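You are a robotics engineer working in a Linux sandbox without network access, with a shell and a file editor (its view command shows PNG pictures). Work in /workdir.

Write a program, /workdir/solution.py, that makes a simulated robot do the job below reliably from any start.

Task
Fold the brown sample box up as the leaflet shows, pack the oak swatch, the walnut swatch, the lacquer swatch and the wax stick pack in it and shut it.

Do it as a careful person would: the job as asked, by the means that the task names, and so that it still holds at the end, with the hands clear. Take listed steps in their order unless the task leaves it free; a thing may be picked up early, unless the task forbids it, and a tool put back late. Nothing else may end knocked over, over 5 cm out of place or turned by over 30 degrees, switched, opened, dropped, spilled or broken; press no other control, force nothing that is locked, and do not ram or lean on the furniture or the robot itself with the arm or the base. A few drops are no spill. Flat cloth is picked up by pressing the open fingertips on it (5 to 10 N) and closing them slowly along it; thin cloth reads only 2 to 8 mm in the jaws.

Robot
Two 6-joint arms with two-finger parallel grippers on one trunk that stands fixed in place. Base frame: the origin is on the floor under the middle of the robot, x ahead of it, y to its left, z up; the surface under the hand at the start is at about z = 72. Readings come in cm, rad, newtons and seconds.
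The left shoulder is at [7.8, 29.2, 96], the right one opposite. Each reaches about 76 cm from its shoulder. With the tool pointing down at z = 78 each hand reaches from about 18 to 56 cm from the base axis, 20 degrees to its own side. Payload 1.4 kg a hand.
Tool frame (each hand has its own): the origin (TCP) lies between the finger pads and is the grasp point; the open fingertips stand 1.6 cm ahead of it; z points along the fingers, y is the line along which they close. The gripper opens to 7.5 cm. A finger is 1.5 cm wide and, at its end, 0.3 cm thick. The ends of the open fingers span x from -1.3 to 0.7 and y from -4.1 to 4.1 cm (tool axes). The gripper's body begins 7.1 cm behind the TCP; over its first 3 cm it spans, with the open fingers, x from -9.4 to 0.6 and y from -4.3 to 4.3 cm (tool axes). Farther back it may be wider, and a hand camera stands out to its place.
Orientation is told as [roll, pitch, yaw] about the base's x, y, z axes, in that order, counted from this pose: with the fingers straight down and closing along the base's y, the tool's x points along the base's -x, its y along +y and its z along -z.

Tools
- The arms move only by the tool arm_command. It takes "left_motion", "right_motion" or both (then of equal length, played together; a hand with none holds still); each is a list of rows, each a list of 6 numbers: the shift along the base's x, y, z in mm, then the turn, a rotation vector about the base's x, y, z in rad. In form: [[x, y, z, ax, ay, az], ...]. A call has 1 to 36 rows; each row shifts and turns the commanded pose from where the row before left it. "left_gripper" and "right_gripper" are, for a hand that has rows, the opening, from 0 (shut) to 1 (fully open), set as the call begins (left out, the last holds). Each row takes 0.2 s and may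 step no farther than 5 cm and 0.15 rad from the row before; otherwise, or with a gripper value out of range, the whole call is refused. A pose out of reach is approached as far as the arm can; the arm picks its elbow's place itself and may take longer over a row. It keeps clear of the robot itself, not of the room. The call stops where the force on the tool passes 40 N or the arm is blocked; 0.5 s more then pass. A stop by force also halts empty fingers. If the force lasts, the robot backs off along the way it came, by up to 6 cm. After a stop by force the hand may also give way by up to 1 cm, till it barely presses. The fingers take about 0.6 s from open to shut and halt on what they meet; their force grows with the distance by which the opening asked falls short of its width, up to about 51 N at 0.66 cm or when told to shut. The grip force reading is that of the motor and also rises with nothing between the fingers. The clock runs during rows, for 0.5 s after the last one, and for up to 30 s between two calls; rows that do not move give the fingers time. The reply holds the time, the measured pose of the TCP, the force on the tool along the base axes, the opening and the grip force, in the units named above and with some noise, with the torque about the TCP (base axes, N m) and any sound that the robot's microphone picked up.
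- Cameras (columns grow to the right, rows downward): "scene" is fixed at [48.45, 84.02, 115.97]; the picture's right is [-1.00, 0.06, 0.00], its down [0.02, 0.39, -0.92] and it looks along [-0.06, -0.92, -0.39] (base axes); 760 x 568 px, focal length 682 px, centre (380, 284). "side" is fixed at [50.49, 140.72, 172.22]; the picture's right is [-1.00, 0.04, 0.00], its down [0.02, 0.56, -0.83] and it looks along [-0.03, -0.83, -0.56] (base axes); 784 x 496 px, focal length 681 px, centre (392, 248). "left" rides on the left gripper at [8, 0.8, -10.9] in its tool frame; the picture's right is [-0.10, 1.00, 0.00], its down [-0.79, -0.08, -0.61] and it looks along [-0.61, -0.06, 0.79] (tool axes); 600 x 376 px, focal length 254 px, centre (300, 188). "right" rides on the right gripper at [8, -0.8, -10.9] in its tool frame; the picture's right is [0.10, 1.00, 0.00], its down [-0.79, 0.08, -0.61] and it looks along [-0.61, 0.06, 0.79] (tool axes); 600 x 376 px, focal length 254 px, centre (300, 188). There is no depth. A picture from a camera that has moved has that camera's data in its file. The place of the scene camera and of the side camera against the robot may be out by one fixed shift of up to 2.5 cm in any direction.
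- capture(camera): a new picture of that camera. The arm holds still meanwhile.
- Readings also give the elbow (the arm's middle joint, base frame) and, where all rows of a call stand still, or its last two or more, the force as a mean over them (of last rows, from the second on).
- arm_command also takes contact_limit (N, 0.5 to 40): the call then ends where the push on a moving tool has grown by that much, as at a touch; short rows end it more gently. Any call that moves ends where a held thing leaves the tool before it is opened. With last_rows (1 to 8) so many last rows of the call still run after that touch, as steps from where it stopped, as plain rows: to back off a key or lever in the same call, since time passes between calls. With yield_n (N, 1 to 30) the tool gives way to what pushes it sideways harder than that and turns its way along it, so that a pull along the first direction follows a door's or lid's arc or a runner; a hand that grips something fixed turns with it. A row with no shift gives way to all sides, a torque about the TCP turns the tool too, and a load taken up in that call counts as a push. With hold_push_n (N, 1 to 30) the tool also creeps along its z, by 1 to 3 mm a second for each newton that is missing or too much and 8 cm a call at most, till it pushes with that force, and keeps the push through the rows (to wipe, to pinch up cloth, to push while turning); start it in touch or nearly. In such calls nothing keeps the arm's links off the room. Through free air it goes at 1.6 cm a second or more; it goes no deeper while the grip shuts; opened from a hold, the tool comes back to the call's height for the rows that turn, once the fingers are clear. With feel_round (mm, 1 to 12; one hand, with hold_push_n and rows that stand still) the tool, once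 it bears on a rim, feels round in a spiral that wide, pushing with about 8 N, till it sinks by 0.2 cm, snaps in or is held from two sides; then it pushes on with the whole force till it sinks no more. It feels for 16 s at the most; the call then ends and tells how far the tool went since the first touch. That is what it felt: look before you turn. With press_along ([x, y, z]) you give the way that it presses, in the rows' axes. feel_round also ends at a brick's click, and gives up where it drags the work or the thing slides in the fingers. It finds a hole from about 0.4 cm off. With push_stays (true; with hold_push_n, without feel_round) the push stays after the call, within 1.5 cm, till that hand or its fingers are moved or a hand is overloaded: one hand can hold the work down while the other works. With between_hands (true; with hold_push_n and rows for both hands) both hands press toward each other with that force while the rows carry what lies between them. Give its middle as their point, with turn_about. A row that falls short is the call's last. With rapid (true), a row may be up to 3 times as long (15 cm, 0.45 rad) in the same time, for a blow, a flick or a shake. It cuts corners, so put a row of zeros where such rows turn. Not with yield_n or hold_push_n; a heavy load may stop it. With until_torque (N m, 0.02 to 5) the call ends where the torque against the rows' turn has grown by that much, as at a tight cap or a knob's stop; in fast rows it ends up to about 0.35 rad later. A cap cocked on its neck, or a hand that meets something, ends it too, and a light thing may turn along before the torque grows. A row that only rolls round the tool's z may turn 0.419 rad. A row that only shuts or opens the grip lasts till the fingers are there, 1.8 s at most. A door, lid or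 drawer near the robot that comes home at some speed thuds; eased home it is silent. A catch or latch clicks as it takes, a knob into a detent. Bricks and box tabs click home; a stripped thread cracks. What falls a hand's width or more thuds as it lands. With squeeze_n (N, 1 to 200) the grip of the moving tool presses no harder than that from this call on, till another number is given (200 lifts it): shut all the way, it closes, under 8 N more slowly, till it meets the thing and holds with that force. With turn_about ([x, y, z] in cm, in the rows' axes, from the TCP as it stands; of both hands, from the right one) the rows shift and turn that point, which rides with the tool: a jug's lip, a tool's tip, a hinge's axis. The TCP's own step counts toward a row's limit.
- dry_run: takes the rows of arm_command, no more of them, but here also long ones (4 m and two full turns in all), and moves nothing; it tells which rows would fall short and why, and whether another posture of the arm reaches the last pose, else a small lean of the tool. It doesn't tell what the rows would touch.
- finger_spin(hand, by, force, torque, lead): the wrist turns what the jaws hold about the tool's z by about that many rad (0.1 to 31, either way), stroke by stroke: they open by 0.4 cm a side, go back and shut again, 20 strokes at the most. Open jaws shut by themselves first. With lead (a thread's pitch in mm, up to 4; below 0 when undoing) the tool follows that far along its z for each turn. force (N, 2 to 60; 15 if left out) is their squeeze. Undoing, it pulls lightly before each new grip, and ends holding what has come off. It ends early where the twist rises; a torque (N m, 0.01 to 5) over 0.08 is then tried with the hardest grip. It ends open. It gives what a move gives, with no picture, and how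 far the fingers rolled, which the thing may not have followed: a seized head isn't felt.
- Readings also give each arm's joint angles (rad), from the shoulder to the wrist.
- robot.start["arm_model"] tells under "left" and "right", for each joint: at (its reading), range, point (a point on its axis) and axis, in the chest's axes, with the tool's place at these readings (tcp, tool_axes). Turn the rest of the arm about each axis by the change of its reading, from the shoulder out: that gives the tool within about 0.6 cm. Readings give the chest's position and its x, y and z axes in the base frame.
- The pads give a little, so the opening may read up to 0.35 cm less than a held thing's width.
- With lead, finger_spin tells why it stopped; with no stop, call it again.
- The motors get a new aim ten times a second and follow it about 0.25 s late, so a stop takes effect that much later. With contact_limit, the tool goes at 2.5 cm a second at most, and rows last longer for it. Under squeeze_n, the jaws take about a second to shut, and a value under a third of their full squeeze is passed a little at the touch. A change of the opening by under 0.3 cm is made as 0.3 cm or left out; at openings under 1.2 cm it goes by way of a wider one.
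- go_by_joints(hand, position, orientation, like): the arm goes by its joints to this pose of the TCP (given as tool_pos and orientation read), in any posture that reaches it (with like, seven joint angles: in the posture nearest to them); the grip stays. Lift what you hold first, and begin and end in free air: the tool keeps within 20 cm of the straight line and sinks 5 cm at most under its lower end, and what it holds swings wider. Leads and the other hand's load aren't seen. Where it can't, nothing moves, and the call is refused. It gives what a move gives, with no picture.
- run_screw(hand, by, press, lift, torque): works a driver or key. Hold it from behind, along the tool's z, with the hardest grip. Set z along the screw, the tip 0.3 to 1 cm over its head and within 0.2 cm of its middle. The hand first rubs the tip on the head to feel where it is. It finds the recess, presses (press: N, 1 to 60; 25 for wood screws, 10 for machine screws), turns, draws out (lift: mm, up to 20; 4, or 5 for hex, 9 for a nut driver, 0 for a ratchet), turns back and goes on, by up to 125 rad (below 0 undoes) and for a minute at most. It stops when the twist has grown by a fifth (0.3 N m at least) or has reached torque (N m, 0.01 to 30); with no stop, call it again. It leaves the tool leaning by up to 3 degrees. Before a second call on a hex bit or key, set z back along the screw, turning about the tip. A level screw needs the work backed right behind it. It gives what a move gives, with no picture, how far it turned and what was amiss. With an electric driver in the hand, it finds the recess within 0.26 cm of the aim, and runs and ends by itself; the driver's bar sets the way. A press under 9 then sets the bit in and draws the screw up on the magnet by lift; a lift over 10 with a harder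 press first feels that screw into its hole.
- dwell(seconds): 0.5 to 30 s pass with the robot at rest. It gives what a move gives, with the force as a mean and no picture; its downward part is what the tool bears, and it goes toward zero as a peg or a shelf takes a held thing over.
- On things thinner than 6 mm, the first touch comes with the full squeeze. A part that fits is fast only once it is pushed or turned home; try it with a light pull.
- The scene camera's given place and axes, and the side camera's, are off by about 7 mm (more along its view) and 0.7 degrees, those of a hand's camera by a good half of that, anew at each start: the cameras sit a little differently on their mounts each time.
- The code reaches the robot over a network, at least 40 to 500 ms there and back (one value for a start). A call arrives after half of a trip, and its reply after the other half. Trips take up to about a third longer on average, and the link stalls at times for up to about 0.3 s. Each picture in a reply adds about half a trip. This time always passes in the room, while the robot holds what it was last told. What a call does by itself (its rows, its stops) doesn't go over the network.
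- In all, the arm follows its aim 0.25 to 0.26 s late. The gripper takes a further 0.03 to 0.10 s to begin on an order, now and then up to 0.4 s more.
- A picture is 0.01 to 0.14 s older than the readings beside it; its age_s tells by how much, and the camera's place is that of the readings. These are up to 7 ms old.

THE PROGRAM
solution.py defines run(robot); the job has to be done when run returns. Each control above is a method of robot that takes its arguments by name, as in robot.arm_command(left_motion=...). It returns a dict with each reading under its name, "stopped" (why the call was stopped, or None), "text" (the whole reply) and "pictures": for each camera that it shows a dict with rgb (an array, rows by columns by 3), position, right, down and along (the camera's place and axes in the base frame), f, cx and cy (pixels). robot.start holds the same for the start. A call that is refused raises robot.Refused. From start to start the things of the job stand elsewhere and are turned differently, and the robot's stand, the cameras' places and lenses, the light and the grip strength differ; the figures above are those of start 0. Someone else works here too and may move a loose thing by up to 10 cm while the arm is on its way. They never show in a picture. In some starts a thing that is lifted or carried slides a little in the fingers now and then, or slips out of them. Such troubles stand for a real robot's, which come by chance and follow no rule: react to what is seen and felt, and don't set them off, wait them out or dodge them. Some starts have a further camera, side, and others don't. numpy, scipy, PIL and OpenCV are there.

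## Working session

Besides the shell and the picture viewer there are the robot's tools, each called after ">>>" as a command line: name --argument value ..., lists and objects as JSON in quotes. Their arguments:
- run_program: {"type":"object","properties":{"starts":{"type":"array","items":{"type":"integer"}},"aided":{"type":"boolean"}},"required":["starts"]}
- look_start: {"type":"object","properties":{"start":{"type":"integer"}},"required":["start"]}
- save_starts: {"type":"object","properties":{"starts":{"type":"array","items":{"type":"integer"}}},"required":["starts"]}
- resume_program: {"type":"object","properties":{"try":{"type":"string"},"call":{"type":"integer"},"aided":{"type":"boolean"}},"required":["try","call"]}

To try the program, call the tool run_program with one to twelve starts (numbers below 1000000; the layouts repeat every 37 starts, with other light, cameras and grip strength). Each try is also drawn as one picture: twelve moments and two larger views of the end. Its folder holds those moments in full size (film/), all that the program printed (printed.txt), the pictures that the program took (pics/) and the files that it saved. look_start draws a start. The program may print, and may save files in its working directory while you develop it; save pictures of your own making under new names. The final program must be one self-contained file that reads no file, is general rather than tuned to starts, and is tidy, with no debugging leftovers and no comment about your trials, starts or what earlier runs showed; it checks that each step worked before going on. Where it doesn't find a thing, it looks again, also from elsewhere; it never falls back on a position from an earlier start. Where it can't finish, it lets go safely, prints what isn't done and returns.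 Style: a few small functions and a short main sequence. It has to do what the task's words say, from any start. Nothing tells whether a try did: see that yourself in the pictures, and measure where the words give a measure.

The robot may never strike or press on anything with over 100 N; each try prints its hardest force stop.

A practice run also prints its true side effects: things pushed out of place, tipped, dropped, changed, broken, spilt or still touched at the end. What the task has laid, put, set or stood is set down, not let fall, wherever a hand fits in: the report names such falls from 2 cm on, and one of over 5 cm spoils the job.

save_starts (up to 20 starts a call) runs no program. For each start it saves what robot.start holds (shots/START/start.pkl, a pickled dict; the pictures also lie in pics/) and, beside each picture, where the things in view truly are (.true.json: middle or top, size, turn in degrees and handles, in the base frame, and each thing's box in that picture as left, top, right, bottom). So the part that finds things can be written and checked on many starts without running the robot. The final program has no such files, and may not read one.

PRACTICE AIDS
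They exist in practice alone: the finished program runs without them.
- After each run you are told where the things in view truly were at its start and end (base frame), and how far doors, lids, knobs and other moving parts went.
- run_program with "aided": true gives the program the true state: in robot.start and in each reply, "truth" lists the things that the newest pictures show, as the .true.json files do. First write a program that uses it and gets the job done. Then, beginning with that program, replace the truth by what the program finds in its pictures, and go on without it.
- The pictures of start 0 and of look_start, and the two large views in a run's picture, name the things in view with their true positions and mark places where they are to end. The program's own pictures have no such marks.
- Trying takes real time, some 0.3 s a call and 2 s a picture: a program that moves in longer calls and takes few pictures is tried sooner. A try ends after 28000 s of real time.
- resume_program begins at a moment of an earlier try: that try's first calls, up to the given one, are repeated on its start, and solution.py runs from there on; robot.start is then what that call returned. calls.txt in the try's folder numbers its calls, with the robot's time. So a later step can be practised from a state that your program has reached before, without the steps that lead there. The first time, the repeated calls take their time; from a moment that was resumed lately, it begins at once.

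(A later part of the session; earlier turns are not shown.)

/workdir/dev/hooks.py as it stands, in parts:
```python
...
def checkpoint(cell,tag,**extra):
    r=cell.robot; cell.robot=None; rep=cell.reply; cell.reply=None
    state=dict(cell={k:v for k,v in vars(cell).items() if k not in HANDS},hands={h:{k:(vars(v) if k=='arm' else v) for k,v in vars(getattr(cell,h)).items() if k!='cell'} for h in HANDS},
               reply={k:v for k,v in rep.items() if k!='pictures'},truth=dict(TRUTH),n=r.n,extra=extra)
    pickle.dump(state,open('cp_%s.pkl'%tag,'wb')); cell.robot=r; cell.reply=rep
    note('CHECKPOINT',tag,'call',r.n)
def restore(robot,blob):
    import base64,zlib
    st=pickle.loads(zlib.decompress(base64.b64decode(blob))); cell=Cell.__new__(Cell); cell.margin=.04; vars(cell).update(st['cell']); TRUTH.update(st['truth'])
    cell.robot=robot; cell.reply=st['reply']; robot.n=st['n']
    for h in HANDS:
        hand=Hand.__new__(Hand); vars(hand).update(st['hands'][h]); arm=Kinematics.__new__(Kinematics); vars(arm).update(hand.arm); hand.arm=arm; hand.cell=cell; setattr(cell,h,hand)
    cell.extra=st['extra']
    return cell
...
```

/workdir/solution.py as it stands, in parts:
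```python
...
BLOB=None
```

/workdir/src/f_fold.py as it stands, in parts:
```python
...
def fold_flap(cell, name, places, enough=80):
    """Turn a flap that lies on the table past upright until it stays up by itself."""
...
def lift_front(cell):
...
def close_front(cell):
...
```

```bash
cd /workdir && cat src/d_kin.py src/e_cell.py
```

```text
# ---- The arms' shape and kinematics; tips and axes may be single poses or arrays of them ----

JOINTS = [0, 1, 3, 4, 5, 6]
STIFFNESS = vec(80, 80, 80, 10, 10, 10)
FINGER = np.array([(0, 0.6, 0.25), (1.6, 1.3, 0.5), (3, 2.5, 0.8), (4.7, 4, 1.5), (6.5, 7.3, 2.4), (8, 9.4, 2.55),
                   (10.5, 9.4, 2.55)])


@lru_cache(200)
def hand_points(width):
    """Points on the outside of the hand, in the tool's axes from the middle between the fingertips."""
    points = [(x, side * (width / 2 + thickness), -behind) for behind, flare, thickness in FINGER
              for x in np.linspace(-flare, 0.6, 2 + int(behind / 2)) for side in (1, -1)]
    points += [(x, y, z) for x in (-9.4, -4.4, 0.6) for y in (-4.3, 0, 4.3) for z in (-8.7, -11.7)]
    points += [2.8 * heading(turn) + vec(-4.45, 0, z) for turn in range(0, 360, 60) for z in (-14, -18, -22)]
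    points += [(x, y, z) for x in (4, 7.8, 10.3) for y in (-1.8, 1.8) for z in (-12.3, -15)]
    return np.array(points)


def hand_meets(pose, width, points, margin=0.3):
    """Whether the hand, short of its very tips, meets the table or any of the points."""
    own = hand_points(width)
    if (own[own[:, 2] < -2] @ pose[1][2]).min() + pose[0][2] < margin:
        return True
    x, y, z = ((points - pose[0]) @ pose[1]).T
    y, behind = np.abs(y), -z
    flare, thickness = (np.interp(behind, FINGER[:, 0], FINGER[:, i]) + margin for i in (1, 2))
    finger = (np.abs(behind - 5.5) < 5.5) & (x > -flare) & (x < 0.6 + margin) & (y > width / 2 - margin) & (y < width / 2 + thickness)
    palm = (np.abs(behind - 10.2) < 1.5 + margin) & (np.abs(x + 4.4) < 5 + margin) & (y < 4.3 + margin)
    wrist = (np.abs(behind - 20) < 9) & (np.hypot(x + 4.45, y) < 3 + margin)
    camera = (np.abs(behind - 13.6) < 1.4 + margin) & (np.abs(x - 5) < 5.3 + margin) & (y < 1.8 + margin)
    return (finger | palm | wrist | camera).any()


def gap(balls, others):
    """The least distance between two sets of balls (rows of x, y, z, radius)."""
    return (cdist(balls[:, :3], others[:, :3]) - balls[:, 3:] - others[:, 3]).min()


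def trunk_gap(tip, axes, width):
    """How far the hand stays from the place, round the trunk's crossbar, that the arms refuse to enter."""
    x, z = (axes[..., i, :] @ hand_points(width).T + tip[..., i, None] for i in (0, 2))
    return np.maximum(x - 16.3, np.abs(z - 84) - 5.1).min(-1)


class Kinematics:
    def __init__(self, start, hand):
        model, chest = start["arm_model"][hand], vec(*start["chest position"])
        self.zero = np.array(model["at"])[JOINTS]
        self.limits = np.array(model["range"])[JOINTS]
        self.points = np.array(model["point"])[JOINTS] + chest
        self.axes = unit(np.array(model["axis"])[JOINTS])
        self.tool = np.array(model["tool_axes"]).T
        self.tip = vec(*model["tcp"]) + chest + TIP * self.tool[:, 2]
        tip, axes, _, points = self.forward(np.zeros(6))
        wrist = vec(points[5, 0], *points[4, 1:])
        self.wrist = (wrist - tip) @ axes
        self.links = np.diff([*points[:4], wrist], axis=0)[:, ::2]
        self.mirror = vec(1, np.sign(self.axes[0, 2]), 1)

    def forward(self, joints):
        """The fingertip's place, the tool's axes, the Jacobian there, and points on the joints."""
        turn, shift, points, axes = np.eye(3), np.zeros(3), [], []
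        for point, axis, change in zip(self.points, self.axes, joints - self.zero):
            points.append(turn @ point + shift)
            axes.append(turn @ axis)
            own = rot(axis * change)
            turn, shift = turn @ own, shift + turn @ (point - own @ point)
        tip, points, axes = turn @ self.tip + shift, np.array(points), np.array(axes)
        return tip, turn @ self.tool, np.r_[np.cross(axes, tip - points).T, axes.T], points

    def inverse(self, tip, axes):
        shoulder, upper, fore, last = self.links
        wrist = (tip + axes @ self.wrist - self.points[0]) * self.mirror
        swing = np.arctan2(wrist[..., 1], wrist[..., 0])
        cos, sin = np.cos(swing), np.sin(swing)
        (x0, x1, x2), (z0, z1, z2) = ((cos * v[..., 0] + sin * v[..., 1], cos * v[..., 1] - sin * v[..., 0], v[..., 2])
                                      for v in (axes[..., 0] * self.mirror, axes[..., 2] * self.mirror))
        pitch, bend = np.arctan2(-z0, -z2) + np.pi, np.arccos(np.clip(z1, -1, 1))
        ahead, up = np.sin(pitch), np.cos(pitch)
        roll = np.arctan2(x1 * np.sin(bend) - z1 * (x0 * ahead + x2 * up), x0 * up - x2 * ahead)
        out = np.hypot(wrist[..., 0], wrist[..., 1]) - shoulder[0] - last[1] * ahead
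        high = wrist[..., 2] - shoulder[1] - last[1] * up
        a, b = upper[1], np.hypot(*fore)
        knee = np.arccos(np.clip((out ** 2 + high ** 2 - a ** 2 - b ** 2) / (2 * a * b), -1, 1))
        lift = np.arctan2(out, high) - np.arctan2(b * np.sin(knee), a + b * np.cos(knee))
        elbow = knee - np.arctan2(*fore)
        return np.stack([swing, lift, elbow, pitch - lift - elbow, bend, roll], -1)

    def spare(self, tip, axes, width):
        """How far (rad) a pose lies within the joints' ranges; below 0 if it is out of reach."""
        joints, (low, high) = self.inverse(tip, axes), self.limits.T
        return np.min([np.minimum(joints - low, high - joints).min(-1), (joints[..., 2] - 0.55) / 4,
                       trunk_gap(tip, axes, width) / 15], 0)

    def shape(self, tip, axes, width):
        """Balls that cover the hand, the wrist and the forearm."""
        _, _, jacobian, points = self.forward(self.inverse(tip, axes))
        hand = hand_points(width) @ axes.T + tip
        links = [*np.linspace(points[2], points[3], 7), points[4], points[4] - 2.5 * jacobian[3:, 4]]
        return np.r_[np.c_[hand, np.zeros(len(hand))], np.c_[links, np.full(len(links), 3.7)]]

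    def pushing(self, tip, axes, force, lever=(0, 0, 0)):
        """The pose to command so that the soft joints push with this force (N), or as much of it as they bear."""
        joints = self.inverse(tip, axes)
        at, turned, jacobian, _ = self.forward(joints)
        torque = (jacobian[:3].T @ force + jacobian[3:].T @ np.cross(lever, force)) / 100
        pushed, bent, _, _ = self.forward(joints + torque / STIFFNESS)
        excess = max(np.linalg.norm(pushed - at) / 11, np.linalg.norm(rotvec(bent @ turned.T)) / 0.34, 1)
        pushed, bent, _, _ = self.forward(joints + torque / STIFFNESS / excess)
        return tip + pushed - at, bent @ turned.T @ axes


# ---- The robot; poses are (fingertip, tool axes) in the box frame, whose z is 0 on the table ----

def stacked(path):
    return np.array([pose[0] for pose in path]), np.array([pose[1] for pose in path])


class Hand:
    def __init__(self, cell, name):
        self.cell, self.name = cell, name
        self.arm = Kinematics(cell.reply, name)
        self.offset, self.twist, self.lead = np.zeros(3), np.eye(3), np.zeros(3)
        self.command = self.read()
        tip, axes = self.command
        self.mount = camera_mount([cell.reply["pictures"][name]], (tip - TIP * axes[:, 2], axes))

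    def reading(self, key):
        return np.array(self.cell.reply[f"{self.name}_{key}"])

    @property
    def width(self):
        return float(self.reading("gripper_width"))

    @property
    def force(self):
        return self.reading("contact_force") @ self.cell.turn

    def read(self):
        axes = Rotation.from_euler("xyz", self.reading("orientation")).as_matrix() @ DOWN
        return self.reading("tool_pos") + TIP * axes[:, 2], axes

    def to_box(self, pose):
        return (pose[0] + self.offset - self.cell.origin) @ self.cell.turn, self.cell.turn.T @ self.twist @ pose[1]

    def to_base(self, pose):
        return pose[0] @ self.cell.turn.T + self.cell.origin - self.offset, self.twist.T @ self.cell.turn @ pose[1]

    @property
    def pose(self):
        return self.to_box(self.read())

    @property
    def aim(self):
        tip, axes = self.to_box(self.command)
        return tip - self.lead, axes

    def finger(self, toward):
        """Where the inner edge of the fingertip on that side is."""
        tip, axes = self.pose
        return tip + axes[:, 1] * np.sign(axes[:, 1] @ toward) * self.width / 2

    def toward_shoulder(self, spot):
        return unit(((self.arm.points[0] - self.cell.origin) @ self.cell.turn - spot) * vec(1, 1, 0))

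    def follows(self, path, width=7.5):
        """How many of these poses, from the first on, the arm can take with a little to spare."""
        return int(np.cumprod(self.arm.spare(*self.to_base(stacked(path)), width + 0.6) > self.cell.margin).sum())

    def reaches(self, path, width=7.5):
        return self.follows(path, width) == len(path)

    def room(self, path, width):
        """The room that the arm takes along these poses."""
        return np.concatenate([self.arm.shape(*self.to_base(pose), width) for pose in path])

    def pushing(self, pose, force, lever=(0, 0, 0)):
        turn = self.cell.turn
        return self.to_box(self.arm.pushing(*self.to_base(pose), turn @ force, turn @ vec(*lever)))

    def rows(self, path, step, turn):
        rows, (tip, axes) = [], self.command
        for pose in path:
            new_tip, new_axes = self.to_base((pose[0] + self.lead, pose[1]))
            shift = new_tip - tip - TIP * (new_axes[:, 2] - axes[:, 2])
            spin = rotvec(new_axes @ axes.T)
            count = int(max(1, np.ceil(np.linalg.norm(shift) / step), np.ceil(np.linalg.norm(spin) / turn)))
            rows += [np.r_[10 * shift, spin] / count] * count
            tip, axes = new_tip, new_axes
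        return rows

    def follow(self, rows):
        tip, axes = self.command
        for row in rows:
            turned = rot(row[3:]) @ axes
            tip, axes = tip + row[:3] / 10 + TIP * (turned[:, 2] - axes[:, 2]), turned
        self.command = tip, axes

    def move(self, path, width=None, **options):
        self.cell.move({self: path}, {} if width is None else {self: width}, **options)

    def trim(self, within=0.15):
        """In free air, bring the hand to where it is aimed, by leading the soft joints."""
        pose = self.aim
        for _ in range(4):
            miss = pose[0] - self.pose[0]
            if np.linalg.norm(miss) < within:
                break
            self.lead = np.clip(self.lead + miss, -1.5, 1.5)
            self.move([pose])
        note("  trim", self.cell.robot.n, self.lead, (pose[0] - self.pose[0]), np.degrees(rotvec(pose[1] @ self.pose[1].T)).round(1))  # dev

    def swing(self, joints, width=None):
        """Go through free air to these joint angles."""
        self.lead = np.zeros(3)
        start = self.arm.inverse(*self.command)
        count = int(np.abs(joints - start).max() / 0.11) + 1
        path = [self.to_box(self.arm.forward(start + (joints - start) * (k + 1) / count)[:2]) for k in range(count)]
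        self.move(path, width, step=4.5, turn=0.145)
        tip, axes = self.read()
        if np.linalg.norm(tip - self.command[0]) > 2 or np.linalg.norm(rotvec(axes @ self.command[1].T)) > 0.1:
            note("resync", self.name, tip - self.command[0])  # dev
            self.command = tip, axes

    def travel(self, pose, width=None):
        if self.arm.spare(*self.to_base(pose), self.width if width is None else width) < -0.02:
            raise Failed(f"the {self.name} hand cannot reach {np.round(pose[0])}")
        self.swing(self.arm.inverse(*self.to_base(pose)), width)

    def back_off(self, distance, width=None):
        """Draw the fingers back along themselves, without any push."""
        tip, axes = self.pose
        with suppress(Failed):
            self.move([(tip, axes), (tip - distance * axes[:, 2], axes)], width)

    def park(self):
        side = 1 if self.name == "left" else -1
        tip = vec(27, 33 * side, 98)
        if np.linalg.norm(self.command[0] - tip) > 3:
            self.swing(self.arm.inverse(tip, DOWN))

    def view(self):
        """A picture of the hand's camera, placed in the box frame."""
        view = View(self.cell.robot.capture(camera=self.name)["pictures"][self.name])
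        tip, axes = self.pose
        view.eye, view.axes = tip + axes @ (self.mount[0] - TIP * Z), axes @ self.mount[1]
        return view

    def look(self, slid=0.0, **unsure):
        """Measure where the hand is against the box, and the hinges named (each with how unsure it is, in degrees).

        slid tells how far (cm) the box may have slid. Returns the share of each panel's edges that was found.
        """
        cell, view, (tip, axes) = self.cell, self.view(), self.pose
        cheat(cell, unsure)  # dev
        before = dict(cell.angles), view.eye, view.axes  # dev
        spread = vec(0.5 + slid, 0.5 + slid, 0.5, 2, 2, 3 + 2 * slid)
        fit_view(view, cell.angles, tip, spread, {}, (24, 16, 10, 6), [name for name in unsure if unsure[name] > 5])
        for name in unsure:
            if unsure[name] > 5:
                scan_hinge(view, cell.angles, [name], unsure[name])
        counts = fit_view(view, cell.angles, tip, spread / 2, dict.fromkeys(unsure, 6), (8, 6, 4, 3))
        seen_axes = view.axes @ self.mount[1].T
        seen = view.eye - seen_axes @ (self.mount[0] - TIP * Z)
        share = slid ** 2 / (slid ** 2 + 0.3 ** 2)
        anchor = cell.origin + cell.turn @ tip
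        cell.turn = cell.turn @ rot(-share * rotvec(seen_axes @ axes.T)[2] * Z)
        cell.origin = anchor - cell.turn @ (tip + share * (seen - tip) * vec(1, 1, 0))
        read_tip, read_axes = self.read()
        self.offset, self.twist = cell.origin + cell.turn @ seen - read_tip, cell.turn @ seen_axes @ read_axes.T
        looked(self, view, before, slid, unsure, counts)  # dev
        return {name: good / max(total, 4) for name, (good, total) in counts.items()}


class Cell:
    def __init__(self, robot):
        self.robot, self.reply = robot, robot.start
        self.origin, self.turn = vec(0, 0, 72), np.eye(3)
        self.angles, self.margin = dict.fromkeys(HINGES, 0.0), 0.04
        self.left, self.right = Hand(self, "left"), Hand(self, "right")

    @property
    def yaw(self):
        return np.degrees(np.arctan2(self.turn[1, 0], self.turn[0, 0]))

    def wait(self, seconds):
        self.reply = self.robot.dwell(seconds=seconds)

    def other(self, hand):
        return self.left if hand is self.right else self.right

    def move(self, paths, widths, step=2.5, turn=0.12, settle=0, **options):
        """Move the hands through their poses; the widths are in cm."""
        rows = {hand: hand.rows(path, step, turn) for hand, path in paths.items()}
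        count = max(max(map(len, rows.values())) + settle, 1)
        options.update({hand.name + "_gripper": min(max(width / 7.5, 0), 1) for hand, width in widths.items()})
        for start in range(0, count, 36):
            part = {hand: (own + [np.zeros(6)] * count)[start:min(start + 36, count)] for hand, own in rows.items()}
            motions = {hand.name + "_motion": [row.tolist() for row in own] for hand, own in part.items()}
            self.reply = self.robot.arm_command(**motions, **options)
            for hand, own in part.items():
                hand.follow(own)
            if self.reply["stopped"] or "out of reach" in self.reply["text"]:
                for hand in part:
                    if self.reply["stopped"] or hand.name + " hand out of reach" in self.reply["text"]:
                        hand.command = hand.read()
                why = self.reply["stopped"] or "a pose was out of reach"
                raise Slipped(why) if "left the tool" in why else Failed(why)
```

```bash
cd /workdir && cat src/f_fold.py
```

```text
# ---- Ways to work on the card ----

LOW = 42
SQUARE = {"sideR": 92, "sideL": 92}
WORK_PLACES = [((x, y), yaw) for x, y, yaw in product((34, 37, 40), (-9, -13, -17, -21), (-150, -160, -170, -180, -190))
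               if x < 34 + (-142 - yaw) / 3]
UPRIGHT = (90, 75, 105, 60, 120, 48, 132)
TILTS = (0, 15, -15, 30, -30, 42, -42, 52, -52)
FLOOR_SPOTS = [(0, 1), (0, 3.5), (0, 5.5)]


def arrange(cell, plans, what):
    """Plan a step, by the first of the ways to plan it that works out; if need be, slide the box to where it does."""
    for attempt, plan in product(range(3), plans):
        found, here = plan(), (cell.origin, cell.turn, cell.margin)
        if found:
            return found
        for spot, yaw in sorted(WORK_PLACES, key=lambda place: np.linalg.norm(place[0] - cell.origin[:2]) + abs(wrap(place[1] - cell.yaw)) / 4):
            cell.origin, cell.turn, cell.margin = vec(*spot, here[0][2]), turn_z(yaw), 0.1
            found = plan()
            cell.origin, cell.turn, cell.margin = here
            if found:
                note("--- arrange", what, spot, yaw)  # dev
                steer(cell, spot, yaw)
                found = plan()
                break
        if found:
            return found
    raise Failed(f"the hands cannot reach the {what}")


class Flap:
    """A panel's hinge as it lies now: a point on it, the way out when flat, the way up, and the way along."""

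    def __init__(self, angles, name):
        turn, shift = panel_frames({**angles, name: 0})[name]
        _, point, out, outline = PANELS[name]
        self.point, self.out, self.up = turn @ point + shift, turn @ out, turn @ Z
        self.along = turn @ np.abs(np.cross(Z, out))
        self.length = ((outline - point[:2]) @ out[:2]).max()
        self.upright = abs(self.along[2]) > 0.5
        self.along *= np.sign(self.along[2]) if self.upright else 1
        self.now = angles[name]
        self.low = self.now < LOW and not self.upright and self.point[2] < 1
        self.taken = float(np.clip(self.now + 33, 48, 62)) if self.low else self.now

    def way(self, angle):
        return np.cos(np.radians(angle)) * self.out + np.sin(np.radians(angle)) * self.up

    def at(self, angle, radius, along=0.0, inward=0.0):
        return self.point + radius * self.way(angle) + along * self.along + inward * self.way(angle + 90)

    def angle(self, point):
        return np.degrees(np.arctan2((point - self.point) @ self.up, (point - self.point) @ self.out))

    def axes(self, angle, tilt, side):
        """Tool axes in the flap's plane, tilted along the hinge; side tells toward which end the camera looks."""
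        cos, sin, way = np.cos(np.radians(tilt)), np.sin(np.radians(tilt)), self.way(angle)
        return tool_axes(cos * way + sin * self.along, side * (cos * self.along - sin * way))

    def grip(self, angle, along, tilt, side):
        """The pose that holds the flap by its faces."""
        return self.at(angle, 0.62 * self.length, along), self.axes(angle, tilt, side)

    def grips(self, angles, *how):
        tip, axes = self.grip(0, *how)
        turns = Rotation.from_rotvec(np.outer(angles, np.cross(self.out, self.up)), degrees=True).as_matrix()
        return list(zip(turns @ (tip - self.point) + self.point, turns @ axes))


def finger_pose(tip, axes, width, toward):
    """The pose that puts the fingertip on that side at a place."""
    return tip - width / 2 * axes[:, 1] * np.sign(axes[:, 1] @ toward), axes


def resting(most):
    """The angle to which a crease springs back after it was held for a while."""
    return 0.57 * most


def pinch_path(hand, flap, along, side):
    """Poses that roll the open hand about its inner fingertip, which presses on the card next to a flap."""
    pivot, span = flap.at(0, flap.length - 6.9, along, CARD / 2), 6.9
    path = [finger_pose(pivot + lift * Z, flap.axes(86.5, 0, side), span + 0.9, -flap.out) for lift in (1.2, -0.3)]
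    for lean, slack in ((-3.5, 0.9), (-3.5, 0.2), (-1, 0.1), (6, 0), (15, -0.3), (24, -0.8), (31, -1.5), (37, -1.9)):
        pose = finger_pose(pivot, flap.axes(90 + lean, 0, side), span + slack, -flap.out)
        path.append(hand.pushing(pose, -30 * Z, pivot - pose[0]) if hand.reaches([pose]) else pose)
    return path[:hand.follows(path)]


def plan_pinch(cell, name, places):
    flap = Flap(cell.angles, name)
    length, way = max(((len(pinch_path(way[0], flap, *way[1:])), way) for way in product((cell.right, cell.left), places, (1, -1))),
                      key=lambda pair: pair[0])
    return way if length >= 9 else None


def pinch_lift(cell, name, places):
    """Crease a flat flap so that its edge stays off the table."""
    flap = Flap(cell.angles, name)
    hand, along, side = arrange(cell, [partial(plan_pinch, cell, name, places)], name)
    note("--- pinch", name, hand.name, along, side)  # dev
    cell.other(hand).park()
    tip, axes = pinch_path(hand, flap, along, side)[0]
    hand.travel((tip + 5 * Z, axes), 7.5)
    hand.look(slid=0.4, **{name: 4})
    path = pinch_path(hand, flap, along, side)
    hand.move(path[:1])
    hand.trim()
    hand.move(path[1:3], step=1.2, settle=1)
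    with suppress(Failed):
        hand.move(path[3:4], 0, squeeze_n=21, settle=5)
        where(hand, "shut", name)  # dev
        hand.move(path[4:], turn=0.06, settle=1)
    where(hand, "rolled", name)  # dev
    hand.move([hand.pushing(hand.pose, -8 * Z)], 7.5, settle=1)
    hand.move([(tip + 0.5 * Z - 0.5 * flap.out, flap.axes(105, 0, side)), (tip + 5 * Z, axes)])
    cell.angles[name] = max(cell.angles[name], 14)
    hand.look(slid=1.2, **{name: 10})


def holding_path(hand, spot, lean, swing, turn, press=20):
    toward = turn_z(swing) @ hand.toward_shoulder(spot)
    pose = spot, tool_axes(leaning(toward, lean), turn_z(turn) @ toward)
    return [(spot + 7 * Z, pose[1]), (spot + 1.2 * Z, pose[1]), pose, hand.pushing(pose, -press * Z) if press and hand.reaches([pose], 0) else pose]


def hold_beside(holder, spots, room):
    """A way to press on the card at one of the spots, clear of the room that the other arm takes."""
    card = card_points(holder.cell.angles)
    for (lean, swing), spot, turn in product(((12, 0), (26, 0), (30, 35), (30, -35), (38, 0)), spots, (0, 45, -45, 85, -85)):
        hold = vec(*spot, CARD), lean, swing, turn
        pose = holding_path(holder, *hold, 0)[2]
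        if gap(holder.room([pose], 0), room) > 3 and not hand_meets(pose, 0, card[card[:, 2] > 0.8], 0.6):
            path = holding_path(holder, *hold)
            if holder.reaches(path, 0) and gap(holder.room(path[3:], 0), room) > 3:
                return hold


def hold_down(holder, hold):
    holder.cell.other(holder).park()
    holder.travel(holding_path(holder, *hold)[0], 0)
    holder.look(slid=0.3)
    holder.move(holding_path(holder, *hold)[1:], step=1.5, settle=1)
    where(holder, "holding", "-")  # dev


def approach(flap, along, tilt, side):
    """Poses that bring the fingers, 3 cm open, round a flap's edge; under a low flap, one slides along the table."""
    tip, axes = flap.grip(flap.taken, along, tilt, side)
    if not flap.low:
        return [(tip - back * axes[:, 2], axes) for back in (5.5, 3, 0)]
    edge, low = flap.at(flap.now, flap.length, along), 0.2 + 0.45 * abs(np.sin(np.radians(tilt)))
    under = edge - flap.way(flap.taken) * (edge[2] - low) / flap.way(flap.taken)[2]
    outside = edge + 0.7 * flap.out + (low - edge[2]) * Z
    path = [finger_pose(spot, axes, 3, flap.out) for spot in (outside + 4 * Z, outside + 0.6 * Z, outside, under)]
    return path + [(under - 0.3 * Z, axes)]


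def rolls(cell, name, least, goal, places, tilts):
    """The ways to turn a flap in one grip, the best first: how far, with which hand, and how."""
    flap, found = Flap(cell.angles, name), []
    angles = np.linspace(flap.taken, goal, 25)
    card = card_points(cell.angles, np.array(NAMES)[CARRIED[name]])
    needed = np.sum([angle < least or resting(angle) < flap.now + 3 for angle in angles])
    for tilt, along, side in product(tilts, places, (-1, 1)):
        path = flap.grips(angles, along, tilt, side)
        for hand in (cell.right, cell.left):
            count = hand.follows(path, 0.3)
            if count > needed and hand.reaches(approach(flap, along, tilt, side), 3):
                count = next((k for k in range(count) if hand_meets(path[k], 0.3, card)), count)
                if count > needed:
                    score = angles[count - 1] - 12 * (abs(along) > 7) - 0.5 * tilts.index(tilt)
                    found.append((score, angles[count - 1], hand, (along, tilt, side)))
    return [way[1:] for way in sorted(found, key=lambda way: -way[0])]


def take_flap(hand, name, *how):
    """Grip a flap by its faces. Returns the angle at which it is held."""
    cell = hand.cell
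    hand.travel(approach(Flap(cell.angles, name), *how)[0], 3)
    hand.look(slid=0.4, **{name: 4})
    flap = Flap(cell.angles, name)
    path = approach(flap, *how)
    hand.move(path[1:2])
    hand.trim()
    hand.move(path[2:4], step=0.7 if flap.low else 1.2, settle=1)
    where(hand, "around", name)  # dev
    hand.move(path[-1:], 0, squeeze_n=200, settle=4)
    where(hand, "gripped", name)  # dev
    if hand.width < 0.1:
        raise Failed(f"the fingers missed the {name}")
    return flap.taken


def let_go(hand, slid=1.2, **unsure):
    hand.move([hand.aim], 3, settle=1)
    hand.back_off(5.5)
    hand.look(slid, **unsure)


def plan_roll(cell, name, least, goal, places, tilts, spots):
    flap = Flap(cell.angles, name)
    for limit, hand, how in rolls(cell, name, least, goal, places, tilts)[:6]:
        if not spots:
            return limit, hand, how, None
        path = flap.grips(np.linspace(flap.taken, limit, 8), *how)
        hold = hold_beside(cell.other(hand), spots, hand.room(path + approach(flap, *how)[:1], 3))
        if hold:
            return limit, hand, how, hold


def roll_flap(cell, name, goal, places, tilts=TILTS, spots=()):
    """Grip a flap by its faces and turn it toward the goal; the other hand holds the box at one of the spots, if any."""
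    flap = Flap({**cell.angles, **(SQUARE if name[:-1] != "side" else {})}, name)
    limit, hand, how, hold = arrange(cell, [partial(plan_roll, cell, name, least, goal, places, tilts, spots) for least in (goal - 10, 0)], name)
    note("--- roll", name, limit, hand.name, *how, *(hold or ()))  # dev
    hold_down(cell.other(hand), hold) if hold else cell.other(hand).park()
    try:
        start = take_flap(hand, name, *how)
        path = flap.grips(np.linspace(start, limit, 9), *how)
        hand.move(path if hold else [hand.pushing(pose, -3 * Z) for pose in path], turn=0.07, settle=2)
        where(hand, "rolled", name, PANELS[name][0])  # dev
        cell.wait(5 if flap.upright else 30)
        where(hand, "held", name, PANELS[name][0])  # dev
        rest = cell.angles[name] = resting(limit)
        hand.move(flap.grips(np.linspace(limit, max(rest + 6, start), 5), *how), turn=0.09)
    except Failed:
        let_go(hand, 2.5, **{name: 30})
    else:
        let_go(hand, 0.3 if hold else 1.2, **{name: 12})
    if hold:
        hand.park()
        cell.other(hand).back_off(7)


def fold_flap(cell, name, places, enough=80):
    """Turn a flap that lies on the table past upright until it stays up by itself."""
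    for attempt in range(10):
        if cell.angles[name] > enough:
            return
        if cell.angles[name] < (19 if attempt < 2 else 11):
            pinch_lift(cell, name, [along for along in places if abs(along) < 7])
        else:
            roll_flap(cell, name, 155, places)
    raise Failed(f"the {name} does not stay up")


def ear_spots(name):
    ear = PANELS[name][1][:2]
    return sorted((spot for spot in product((-5, 0, 5), (-10, -5, 0, 5, 10)) if np.linalg.norm(spot - ear) > 12.5),
                  key=lambda spot: abs(spot[1]) > 7)


def fold_ear(cell, name):
    spots = ear_spots(name)
    for _ in range(4):
        if cell.angles[name] > 70:
            return
        roll_flap(cell, name, 150, (0.0,), UPRIGHT, spots)


def steer(cell, spot, yaw):
    """Slide the box to a place and heading, by a raised side."""
    for _ in range(4):
        shift, swing = (vec(*spot, cell.origin[2]) - cell.origin) @ cell.turn, wrap(yaw - cell.yaw)
        if np.linalg.norm(shift) < 1.5 and abs(swing) < 4:
            return
        shares, best = np.linspace(0, 1, 11), (0, None)
        for tilt, name, hand, along, side in product(TILTS, ("sideR", "sideL"), (cell.right, cell.left), (3, -3, 6, -6), (-1, 1)):
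            flap, angle = Flap(cell.angles, name), cell.angles[name]
            if angle > LOW and hand.reaches(approach(flap, along, tilt, side), 3):
                tip, axes = flap.grip(angle, along, tilt, side)
                path = [(turn_z(share * swing) @ tip + share * shift, turn_z(share * swing) @ axes) for share in shares]
                count = hand.follows(path, 3)
                if count > best[0] and not hand_meets(path[0], 3, card_points(cell.angles, [name])):
                    best = count, hand, name, path[:count], (along, tilt, side)
        if best[0] < 3:
            raise Failed("the box cannot be moved to where both hands reach it")
        count, hand, name, path, how = best
        note("--- steer", name, hand.name, count, *how)  # dev
        cell.other(hand).park()
        take_flap(hand, name, *how)
        tip, axes = Flap(cell.angles, name).grip(cell.angles[name] + 4, *how)
        hand.move([(turn_z(share * swing) @ tip + share * shift, turn_z(share * swing) @ axes) for share in shares[:count]],
                  step=1.2, turn=0.05, settle=1)
        cell.origin = cell.origin + cell.turn @ shift * shares[count - 1]
        cell.turn = cell.turn @ turn_z(swing * shares[count - 1])
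        where(hand, "steered", name)  # dev
        let_go(hand)


def follow(hand, route, **options):
    """Go along a route of poses, each with its opening and the force that it takes."""
    for pose, width, force in route:
        with suppress(Slipped):
            hand.move([hand.pushing(pose, force)], width, **options)
        where(hand, "route", "front", "inner", "top", "sideR", "sideL", "fearR", "fearL")  # dev


def plan_held(cell, route_for, spots):
    """A hand and a way for a route, and how the other hand can hold the box meanwhile."""
    for tilt, hand, side in product(TILTS[:7], (cell.left, cell.right), (1, -1)):
        route = route_for(cell.angles, 0, tilt, side)
        if all(hand.reaches([pose], width) and hand.reaches([hand.pushing(pose, force)], width) for pose, width, force in route):
            room = np.concatenate([hand.room([pose, hand.pushing(pose, force)], width) for pose, width, force in route])
            hold = hold_beside(cell.other(hand), spots, room)
            if hold:
                return hand, (0, tilt, side), hold


def lifting_route(angles, *how):
    """The inner wall, held by its faces, draws the front wall up and lets it down again."""
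    route = [(pose, 3, np.zeros(3)) for pose in approach(Flap(angles, "inner"), *how)[:1]]
    for front, bend, pull in ((15, 5, 1), (35, -5, 3), (52, -22, 5), (65, -33, 6), (45, -15, 2), (30, 0, 0)):
        pose = Flap({**angles, "front": front}, "inner").grip(angles["inner"] + bend, *how)
        route.append((pose, 0, pull * Flap(angles, "front").way(front + 90)))
    return route


def lift_front(cell):
    hand, how, hold = arrange(cell, [partial(plan_held, cell, lifting_route, FLOOR_SPOTS)], "front wall")
    note("--- lift front", hand.name, *how, *hold)  # dev
    hold_down(cell.other(hand), hold)
    take_flap(hand, "inner", *how)
    follow(hand, lifting_route(cell.angles, *how)[1:], step=0.8)
    cell.angles["front"] = 27
    let_go(hand, 0.3, front=12, inner=12)
    hand.park()
    cell.other(hand).back_off(7)


def closing_route(angles, along, tilt, side):
    """One finger raises the front wall; then the other one turns the inner wall over the ears and down."""
    flap, route = Flap(angles, "front"), []
    for back, up in ((7.0, 5), (6.2, 0.9), (4.2, 0.7)):
        route.append((finger_pose(flap.at(0, back, along) + up * Z, flap.axes(50, tilt, side), 7.2, -Y), 7.2, np.zeros(3)))
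    for front, radius, lean, width, *force in ((45, 3.6, 46, 7.2, 2.5, 2), (65, 3.8, 42, 7.2, 4, 2), (76, 3.8, 40, 7.2, 5, 0),
                                               (76, 3.7, 40, 5.2, 4, -1), (76, 3.4, 52, 4.4, 1.5, -5), (78, 3.0, 68, 3.8, 0, -8),
                                               (84, 2.6, 85, 3.0, 0, -8), (90, 2.4, 92, 2.0, 0, -5), (90, 2.2, 92, 0.8, 0, -4)):
        pose = finger_pose(flap.at(front, radius, along, -CARD / 2), flap.axes(lean, tilt, side), width, -Y)
        route.append((pose, width, vec(0, *force)))
    return route


def close_front(cell):
    hand, how, hold = arrange(cell, [partial(plan_held, cell, closing_route, FLOOR_SPOTS)], "front wall")
    note("--- close front", hand.name, *how, *hold)  # dev
    hold_down(cell.other(hand), hold)
    hand.travel(*closing_route(cell.angles, *how)[0][:2])
    hand.look(inner=4, front=4)
    route = closing_route(cell.angles, *how)
    hand.move([route[1][0]])
    hand.trim(0.25)
    follow(hand, route[2:6], step=0.8, turn=0.08)
    pose, width, force = route[5]
    for _ in range(3):
        force = force + np.clip((pose[0] - hand.pose[0]) * vec(1.5, 1.5, 3), -2, 2)
        follow(hand, [(pose, width, force)])
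    follow(hand, [(*route[6][:2], route[6][2] + force - route[5][2])] + route[7:], step=0.8, turn=0.08)
    cell.angles.update(front=90, inner=180)
    let_go(hand, 0.3)
    where(hand, "free")  # dev
    hand.park()
    cell.other(hand).back_off(7)
```

```bash
cd /workdir && cat dev/hooks.py dev/go dev/log dev/mk2 dev/x6.py dev/x7.py dev/fake.py dev/common.py dev/looks.py; ls runs/039_start17 runs/039_start17/film; nproc; free -g
```

```text
import pickle, os, time
LOG = open('log.txt', 'w')
TRUTH = {}
SHORT = {'right side':'sideR','left side':'sideL','right front ear':'fearR','left front ear':'fearL','right back ear':'bearR','left back ear':'bearL',
         'front wall':'front','wall top':'top','inner wall':'inner','back wall':'back','lid':'lid','lid flap':'tuck','right lid wing':'wingR','left lid wing':'wingL'}
def fmt(x):
    if isinstance(x,(np.ndarray,float)): return str(np.round(x,2).tolist()).replace(' ','')
    return x
def note(*a):
    print(*map(fmt,a),file=LOG,flush=True)
class Spy:
    """wraps the robot: counts calls, keeps truth, logs odd text"""
    def __init__(s,robot): s.r=robot; s.start=robot.start; s.Refused=robot.Refused; s.n=0; s.take(robot.start); s.hist=[]
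    def take(s,r):
        for l in r['text'].split('\n'):
            if l.strip() and not l.startswith(('t:','left_','right_','chest','taken','left joints','right joints','stopped in','stops so')): note('TXT',s.n,l[:260])
        for t in r.get('truth',[]):
            n=t['name'].replace('brown sample box ',''); TRUTH[SHORT.get(n,n.replace('brown sample ',''))]=dict(t,call=s.n)
        return r
    def __getattr__(s,name):
        f=getattr(s.r,name)
        def call(**kw):
            r=f(**kw); s.n+=1; s.take(r)
            if r.get('stopped'): note('STOP',s.n,r['stopped'])
            s.hist.append((s.n,name,kw,{k:v for k,v in r.items() if k not in('pictures','truth')}))
            return r
        return call
def true_angles(fresh=None):
    a={k:t['now'] for k,t in TRUTH.items() if k in NAMES and (fresh is None or t['call']>=fresh)}
    if 'inner' in a: a['inner']+=a.get('top',a['inner'])
    elif 'top' in a: a['inner']=2*a['top']
    return a
def angs(d): return ' '.join('%s=%.0f'%(k,v) for k,v in d.items() if abs(v)>1.5 and (k[:4]!='bear' or len(d)<3))
def box_error(cell):
    b=TRUTH.get('box')
    if not b: return ''
    t=TRUTH.get('inside')
    c=vec(*b['centre'])
    return 'boxerr %s %.1f%s'%(fmt(((c-cell.origin)@cell.turn)[:2].round(1)),wrap(b['yaw']-np.degrees(np.arctan2(cell.turn[1,0],cell.turn[0,0]))),' tilt %s'%b['tilt'] if b.get('tilt') else '')
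LOOKS=[]
def looked(hand,view,before,slid,unsure,counts):
    c=hand.cell; ta=true_angles()
    note('look',c.robot.n,hand.name[0],np.sum(list(counts.values()),0),'off',hand.offset.round(1),np.degrees(rotvec(hand.twist)).round(1),box_error(c),*['%s %.0f/%s'%(k,c.angles[k],'%.0f'%ta[k] if k in ta else '?') for k in unsure])
    LOOKS.append(dict(n=c.robot.n,hand=hand.name,rgb=view.rgb,f=view.f,centre=view.centre,eye=view.eye,axes=view.axes,before=before,tip=hand.pose[0],slid=slid,unsure=unsure,angles=dict(c.angles),truth=ta)); cheat(c,unsure)
CHEAT=True
def cheat(cell,unsure):
    if CHEAT: cell.angles.update(true_angles(cell.robot.n))
def where(hand,tag='',*names):
    c=hand.cell; ta=true_angles(c.robot.n)
    note(' ',tag,c.robot.n,hand.name[0],'tip',hand.pose[0].round(1),'w',hand.width,'g',round(float(hand.reading('grasp_force'))),'F',hand.force.round().astype(int),angs({k:v for k,v in ta.items() if not names or k in names}),box_error(c))
def truebox(cell):
    b=TRUTH['box']; cell.origin=vec(*b['centre'][:2],72); cell.turn=turn_z(b['yaw'])
def checkpoint(cell,tag,**extra):
    r=cell.robot; cell.robot=None; rep=cell.reply; cell.reply=None
    state=dict(cell={k:v for k,v in vars(cell).items() if k not in HANDS},hands={h:{k:(vars(v) if k=='arm' else v) for k,v in vars(getattr(cell,h)).items() if k!='cell'} for h in HANDS},
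               reply={k:v for k,v in rep.items() if k!='pictures'},truth=dict(TRUTH),n=r.n,extra=extra)
    pickle.dump(state,open('cp_%s.pkl'%tag,'wb')); cell.robot=r; cell.reply=rep
    note('CHECKPOINT',tag,'call',r.n)
def restore(robot,blob):
    import base64,zlib
    st=pickle.loads(zlib.decompress(base64.b64decode(blob))); cell=Cell.__new__(Cell); cell.margin=.04; vars(cell).update(st['cell']); TRUTH.update(st['truth'])
    cell.robot=robot; cell.reply=st['reply']; robot.n=st['n']
    for h in HANDS:
        hand=Hand.__new__(Hand); vars(hand).update(st['hands'][h]); arm=Kinematics.__new__(Kinematics); vars(arm).update(hand.arm); hand.arm=arm; hand.cell=cell; setattr(cell,h,hand)
    cell.extra=st['extra']
    return cell
def run(robot):
    import traceback
    robot=Spy(robot)
    try: job(robot)
    except Exception: note(traceback.format_exc()[-900:])
    note('END',angs(true_angles()))
    pickle.dump(LOOKS,open('looks.pkl','wb')); pickle.dump(robot.hist,open('hist.pkl','wb'))
#!/bin/bash
# go xN.py start [cp.pkl] : dry test and build
cd /workdir; CP=$3 python3 dev/fake.py dev/$1 $2 | cut -c1-200 | tail -${T:-30}; dev/mk2 dev/$1 $3
#!/bin/bash
cd /workdir; cat $(dev/last)/log.txt | grep -v -e trim -e '~~~' -e '\^\^\^' | cut -c1-170 | tail -${1:-200}
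#!/usr/bin/env python3
# mk2 experiment.py [checkpoint.pkl]
import sys,glob,base64,zlib,py_compile
s=''.join(open(f).read() for f in sorted(glob.glob('/workdir/src/[a-y]_*.py')))+open('/workdir/dev/hooks.py').read()+open(sys.argv[1]).read()
s+='\nBLOB=%r\n'%(base64.b64encode(zlib.compress(open(sys.argv[2],'rb').read())).decode() if len(sys.argv)>2 else None)
open('/workdir/solution.py','w').write(s); py_compile.compile('/workdir/solution.py',doraise=True)
def job(robot):
    cell=restore(robot,BLOB); L,R=cell.left,cell.right
    cell.angles.update(bearR=-9,bearL=-18,fearR=-9,fearL=-18)
    for n in ('bearR','bearL','fearL','fearR'):
        fold_ear(cell,n); where(R,'after '+n)
    checkpoint(cell,'ears')
    fold_flap(cell,'inner',(4.7,-4.7,0),enough=55); checkpoint(cell,'inner')
    lift_front(cell); checkpoint(cell,'lifted')
    close_front(cell); checkpoint(cell,'front')
def job(robot):
    cell=Cell(robot); truebox(cell)
    for name,places in (('inner',(4.7,-4.7)),('tuck',(0,3,-3,5,-5)),('sideR',(2,-2,5,-5)),('sideL',(2,-2,5,-5))):
        for k in range(2):
            if plan_pinch(cell,name,places) and cell.angles[name]<19: pinch_lift(cell,name,places)
# offline dry test: a robot that goes exactly where it is told; looks do nothing.  fake.py xN.py start [x y yaw]
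import sys,os,time
exec(open('/workdir/dev/dbg.py').read())
os.makedirs('/tmp/fake',exist_ok=True); os.chdir('/tmp/fake')
exec(open('/workdir/dev/hooks.py').read()); exec(open('/workdir/'+sys.argv[1]).read()); BLOB=None
if os.environ.get('CP'):
    import base64,zlib; BLOB=base64.b64encode(zlib.compress(open('/workdir/'+os.environ['CP'],'rb').read()))
S,T=load(int(sys.argv[2])); S['truth']=list(T.values())
if len(sys.argv)>3:
    b=T['brown sample box']; b['centre'][:2]=map(float,sys.argv[3:5]); b['yaw']=float(sys.argv[5])
class Fake:
    Refused=Exception
    def __init__(s): s.start=S; s.r={k:v for k,v in (pickle.load(open('/workdir/'+os.environ['CP'],'rb'))['reply'] if os.environ.get('CP') else S).items() if k not in('pictures','truth')}; s.r['text']=''; s.r['stopped']=None; s.cell=None
    def arm_command(s,**kw):
        r=dict(s.r)
        for h in HANDS:
            if h+'_motion' in kw:
                p,A=readpose(r,h)
                for row in kw[h+'_motion']:
                    assert np.linalg.norm(row[:3])<=50 and np.linalg.norm(row[3:])<=.15,row
                    p=p+np.array(row[:3])/10; A=rot(row[3:])@A
                r[h+'_tool_pos']=p; r[h+'_orientation']=Rotation.from_matrix(A@DOWN).as_euler('xyz')
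                K=Kinematics(S,h)
                if K.spare(p+TIP*A[:,2],A,2)<-.1: note('UNREACH',h,p)
                if h+'_gripper' in kw: r[h+'_gripper_width']=max(7.5*kw[h+'_gripper'],4.5 if kw.get('squeeze_n',200)<30 else 0.2)
        s.r=r; return r
    def dwell(s,**kw): return s.r
Hand.look=lambda self,slid=0,**u: dict.fromkeys(NAMES,1.0)
Hand.view=lambda self: None
where=lambda *a: None
_n=note
note=lambda *a: None if a[0]=='  trim' else _n(*a)
t=time.time(); run(Fake()); print(open('log.txt').read()); print('%.1fs'%(time.time()-t))
import json,pickle,glob,numpy as np,cv2
from PIL import Image
def load(i):
    s=pickle.load(open(f'/workdir/shots/{i}/start.pkl','rb'))
    T={}
    for c in ['scene','side','left','right']:
        try:
            for t in json.load(open(f'/workdir/shots/{i}/pics/000_{c}.true.json'))['things']: T[t['name']]=t
        except FileNotFoundError: pass
    return s,T
def proj(c,P):
    d=np.asarray(P,float)-np.array(c['position'])
    z=d@np.array(c['along'])
    return np.stack([c['cx']+c['f']*(d@np.array(c['right']))/z,c['cy']+c['f']*(d@np.array(c['down']))/z],-1),z
def boxframe(T):
    b=T['brown sample box']; a=np.radians(b['yaw'])
    return np.array(b['centre'][:2]),a
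def rect(c,o,a,xr,yr,res,z=72.3):
    xs=np.arange(xr[0],xr[1],1/res); ys=np.arange(yr[1],yr[0],-1/res)
    X,Y=np.meshgrid(xs,ys)
    P=np.stack([o[0]+X*np.cos(a)-Y*np.sin(a),o[1]+X*np.sin(a)+Y*np.cos(a),0*X+z],-1)
    uv,zz=proj(c,P)
    uv[zz<1]=-10
    return cv2.remap(np.asarray(c['rgb']),uv[...,0].astype('f4')-.5,uv[...,1].astype('f4')-.5,cv2.INTER_CUBIC)
# looks.py [run dir] n n n : draw the fitted model on these looks -> /tmp/m.png
import sys,subprocess,pickle
exec(open('/workdir/dev/dbg.py').read())
a=sys.argv[1:]
d=a.pop(0) if not a[0].isdigit() else subprocess.getoutput('/workdir/dev/last')
LK=[l for l in pickle.load(open(d+'/looks.pkl','rb')) if str(l['n']) in a]
ims=[]
for l in LK:
    v=View(dict(rgb=l['rgb'],position=l['eye'],right=l['axes'][:,0],down=l['axes'][:,1],along=l['axes'][:,2],f=l['f'],cx=l['centre'][0],cy=l['centre'][1]))
    im=cv2.resize(np.ascontiguousarray(l['rgb'][...,::-1]),None,fx=1.3,fy=1.3)
    panel,points,at,normal,offset,found=match_edges(v,l['angles'],4)
    for p,o,f in zip(at,offset,found): cv2.circle(im,tuple(int(x*1.3*8) for x in p),10,(0,255,0) if f and abs(o)<1.6 else (0,0,255),-1,cv2.LINE_AA,3)
    cv2.putText(im,'%d %s'%(l['n'],l['hand']),(5,20),0,.6,(255,0,255),2); ims.append(im)
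while len(ims)%2 and len(ims)>1: ims.append(ims[0]*0)
cv2.imwrite('/tmp/m.png',np.vstack([np.hstack(ims[i:i+2]) for i in range(0,len(ims),2)]))
runs/039_start17:
calls.txt
cp_ears.pkl
film
film.png
hist.pkl
log.txt
looks.pkl
pics
printed.txt
solution.py

runs/039_start17/film:
00_245s.png
01_295s.png
02_353s.png
03_414s.png
04_459s.png
05_513s.png
06_542s.png
07_606s.png
08_674s.png
09_751s.png
10_834s.png
11_914s.png
2
               total        used        free      shared  buff/cache   available
Mem:               3           0           3           0           0           3
Swap:              0           0           0
```

View /workdir/start0/pics/000_scene.png

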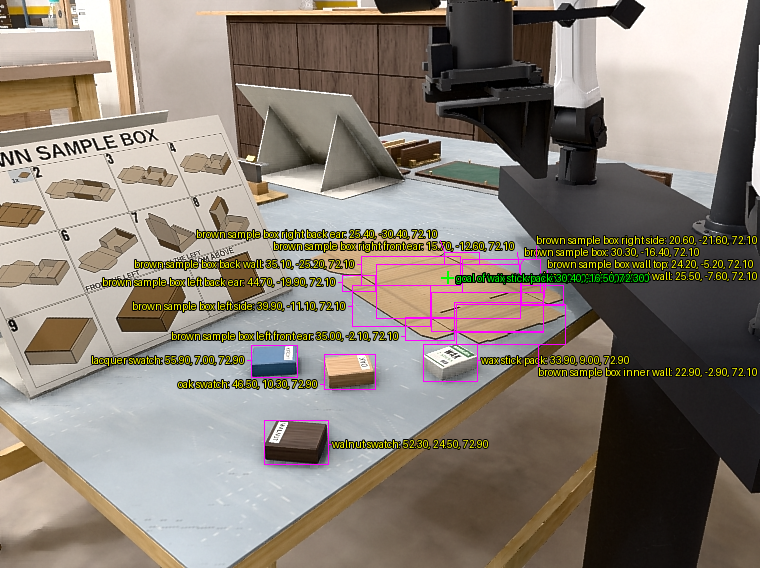

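```bash
cd /workdir
cat > dev/x8.py <<'E'
def job(robot):
    cell=restore(robot,BLOB); L,R=cell.left,cell.right
    fold_flap(cell,'inner',(4.7,-4.7,0),enough=55); checkpoint(cell,'inner')
    lift_front(cell); checkpoint(cell,'lifted')
    close_front(cell); checkpoint(cell,'front')
E
dev/go x8.py 17 runs/039_start17/cp_ears.pkl
```

```text
--- pinch inner right 4.7 1
--- pinch inner right 4.7 1
--- arrange inner (40, -21) -170
--- steer sideR right 11 3 0 -1
--- roll inner 146.08 right 0 15 1
CHECKPOINT inner call 367
--- arrange front wall (37, -17) -190
--- steer sideR right 11 3 0 1
--- lift front left 0 42 1 [0.0,5.5,0.3] 30 35 -85
CHECKPOINT lifted call 392
--- close front left 0 30 1 [0.0,5.5,0.3] 12 0 -45
CHECKPOINT front call 414
END fearR=88 sideR=87 fearL=77 sideL=88

14.1s
```

>>> resume_program --try "039_start17" --call 332 --aided true

```text
start 17: the program ran to its end; ended at 884 s after 62 calls; force stops 0; side effects: none; picture: runs/043_start17/film.png
truly, at the start (base frame, cm): brown sample box middle [38.3, -12.4, 72.1], turned -134.0 degrees; oak swatch middle [55.4, 20.8, 72.9], turned 96.0 degrees; brown sample box inside top [38.4, -12.6, 72.3], turned -134.0 degrees; walnut swatch middle [44.4, 15.7, 72.9], turned 167.0 degrees; lacquer swatch middle [75.2, 20.5, 72.9], turned 99.0 degrees; wax stick pack middle [66.4, 8.3, 72.9], turned 107.0 degrees; brown sample box front wall middle [31.1, -5.4, 72.1], turned to -0.0 degrees (shut 90.0, open 0.0); brown sample box wall top middle [29.2, -3.6, 72.1], turned to -0.0 degrees (shut 90.0, open 0.0); brown sample box right front ear middle [23.3, -13.2, 72.1], turned to -0.0 degrees (shut 90.0, open 0.0); brown sample box right side middle [30.6, -20.3, 72.1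], turned to 0.0 degrees (shut 90.0, open 0.0); brown sample box inner wall middle [27.3, -1.7, 72.1], turned to 0.0 degrees (shut 90.0, open 0.0); brown sample box left front ear middle [38.6, 2.6, 72.1], turned to -0.0 degrees (shut 90.0, open 0.0); brown sample box left side middle [46.0, -4.5, 72.1], turned to 0.0 degrees (shut 90.0, open 0.0); brown sample box back wall middle [45.5, -19.4, 72.1], turned to -0.0 degrees (shut 90.0, open 0.0); brown sample box right back ear middle [37.8, -27.3, 72.1], turned to 0.0 degrees (shut 90.0, open 0.0); brown sample box left back ear middle [53.1, -11.5, 72.1], turned to 0.0 degrees (shut 90.0, open 0.0)
truly, at the end (base frame, cm): brown sample box middle [36.4, -14.7, 72.2], turned -173.0 degrees; oak swatch middle [55.4, 20.8, 72.9], turned 96.0 degrees; brown sample box inside top [36.5, -14.8, 72.3], turned -173.0 degrees; walnut swatch middle [44.4, 15.7, 72.9], turned 167.0 degrees; lacquer swatch middle [75.2, 20.5, 72.9], turned 99.0 degrees; wax stick pack middle [66.4, 8.3, 72.9], turned 107.0 degrees; brown sample box right side middle [27.7, -15.8, 74.5], turned to 87.4 degrees (shut 90.0, open 0.0); brown sample box right back ear middle [31.3, -22.8, 74.6], turned to 86.9 degrees (shut 90.0, open 0.0); brown sample box right front ear middle [29.7, -8.0, 74.6], turned to 87.5 degrees (shut 90.0, open 0.0); brown sample box back wall middle [37.7, -24.6, 72.1], turned to -0.0 degrees (shut 90.0, open 0.0); brown sample box left back ear middle [43.4, -21.5, 74.6], turned to 82.6 degrees (shut 90.0, open 0.0); brown sample box front wall middle [35.2, -4.7, 72.2], turned to 0.0 degrees (shut 90.0, open 0.0); brown sample box left side middle [45.1, -13.6, 74.5], turned to 88.3 degrees (shut 90.0, open 0.0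); brown sample box right lid wing middle [29.0, -35.6, 72.2], turned to 0.4 degrees (shut 90.0, open 0.0); brown sample box left front ear middle [41.3, -6.0, 74.6], turned to 76.8 degrees (shut 90.0, open 0.0); brown sample box inner wall middle [34.7, -1.3, 74.5], turned to 78.0 degrees (shut 90.0, open 0.0)
truly, parts that move: brown sample box front wall turns from 90 (shut) to 0 (open) degrees: -0 at the start, -0.1 to 4.3 on the way, 0 at the end; brown sample box wall top turns from 90 (shut) to 0 (open) degrees: -0 at the start, -0.1 to 9.9 on the way, 2.4 at the end; brown sample box right front ear turns from 90 (shut) to 0 (open) degrees: -0 at the start, -9.2 to 149.4 on the way, 87.5 at the end; brown sample box right side turns from 90 (shut) to 0 (open) degrees: 0 at the start, 0 to 92.2 on the way, 87.4 at the end; brown sample box inner wall turns from 90 (shut) to 0 (open) degrees: 0 at the start, -0.3 to 131.2 on the way, 78 at the end; brown sample box left front ear turns from 90 (shut) to 0 (open) degrees: -0 at the start, -18.1 to 132.1 on the way, 76.8 at the end; brown sample box left side turns from 90 (shut) to 0 (open) degrees: 0 at the start, 0 to 91.5 on the way, 88.3 at the end; brown sample box back wall turns from 90 (shut) to 0 (open) degrees: -0 at the start, -1.8 to 0.4 on the way, -0 at the end
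```

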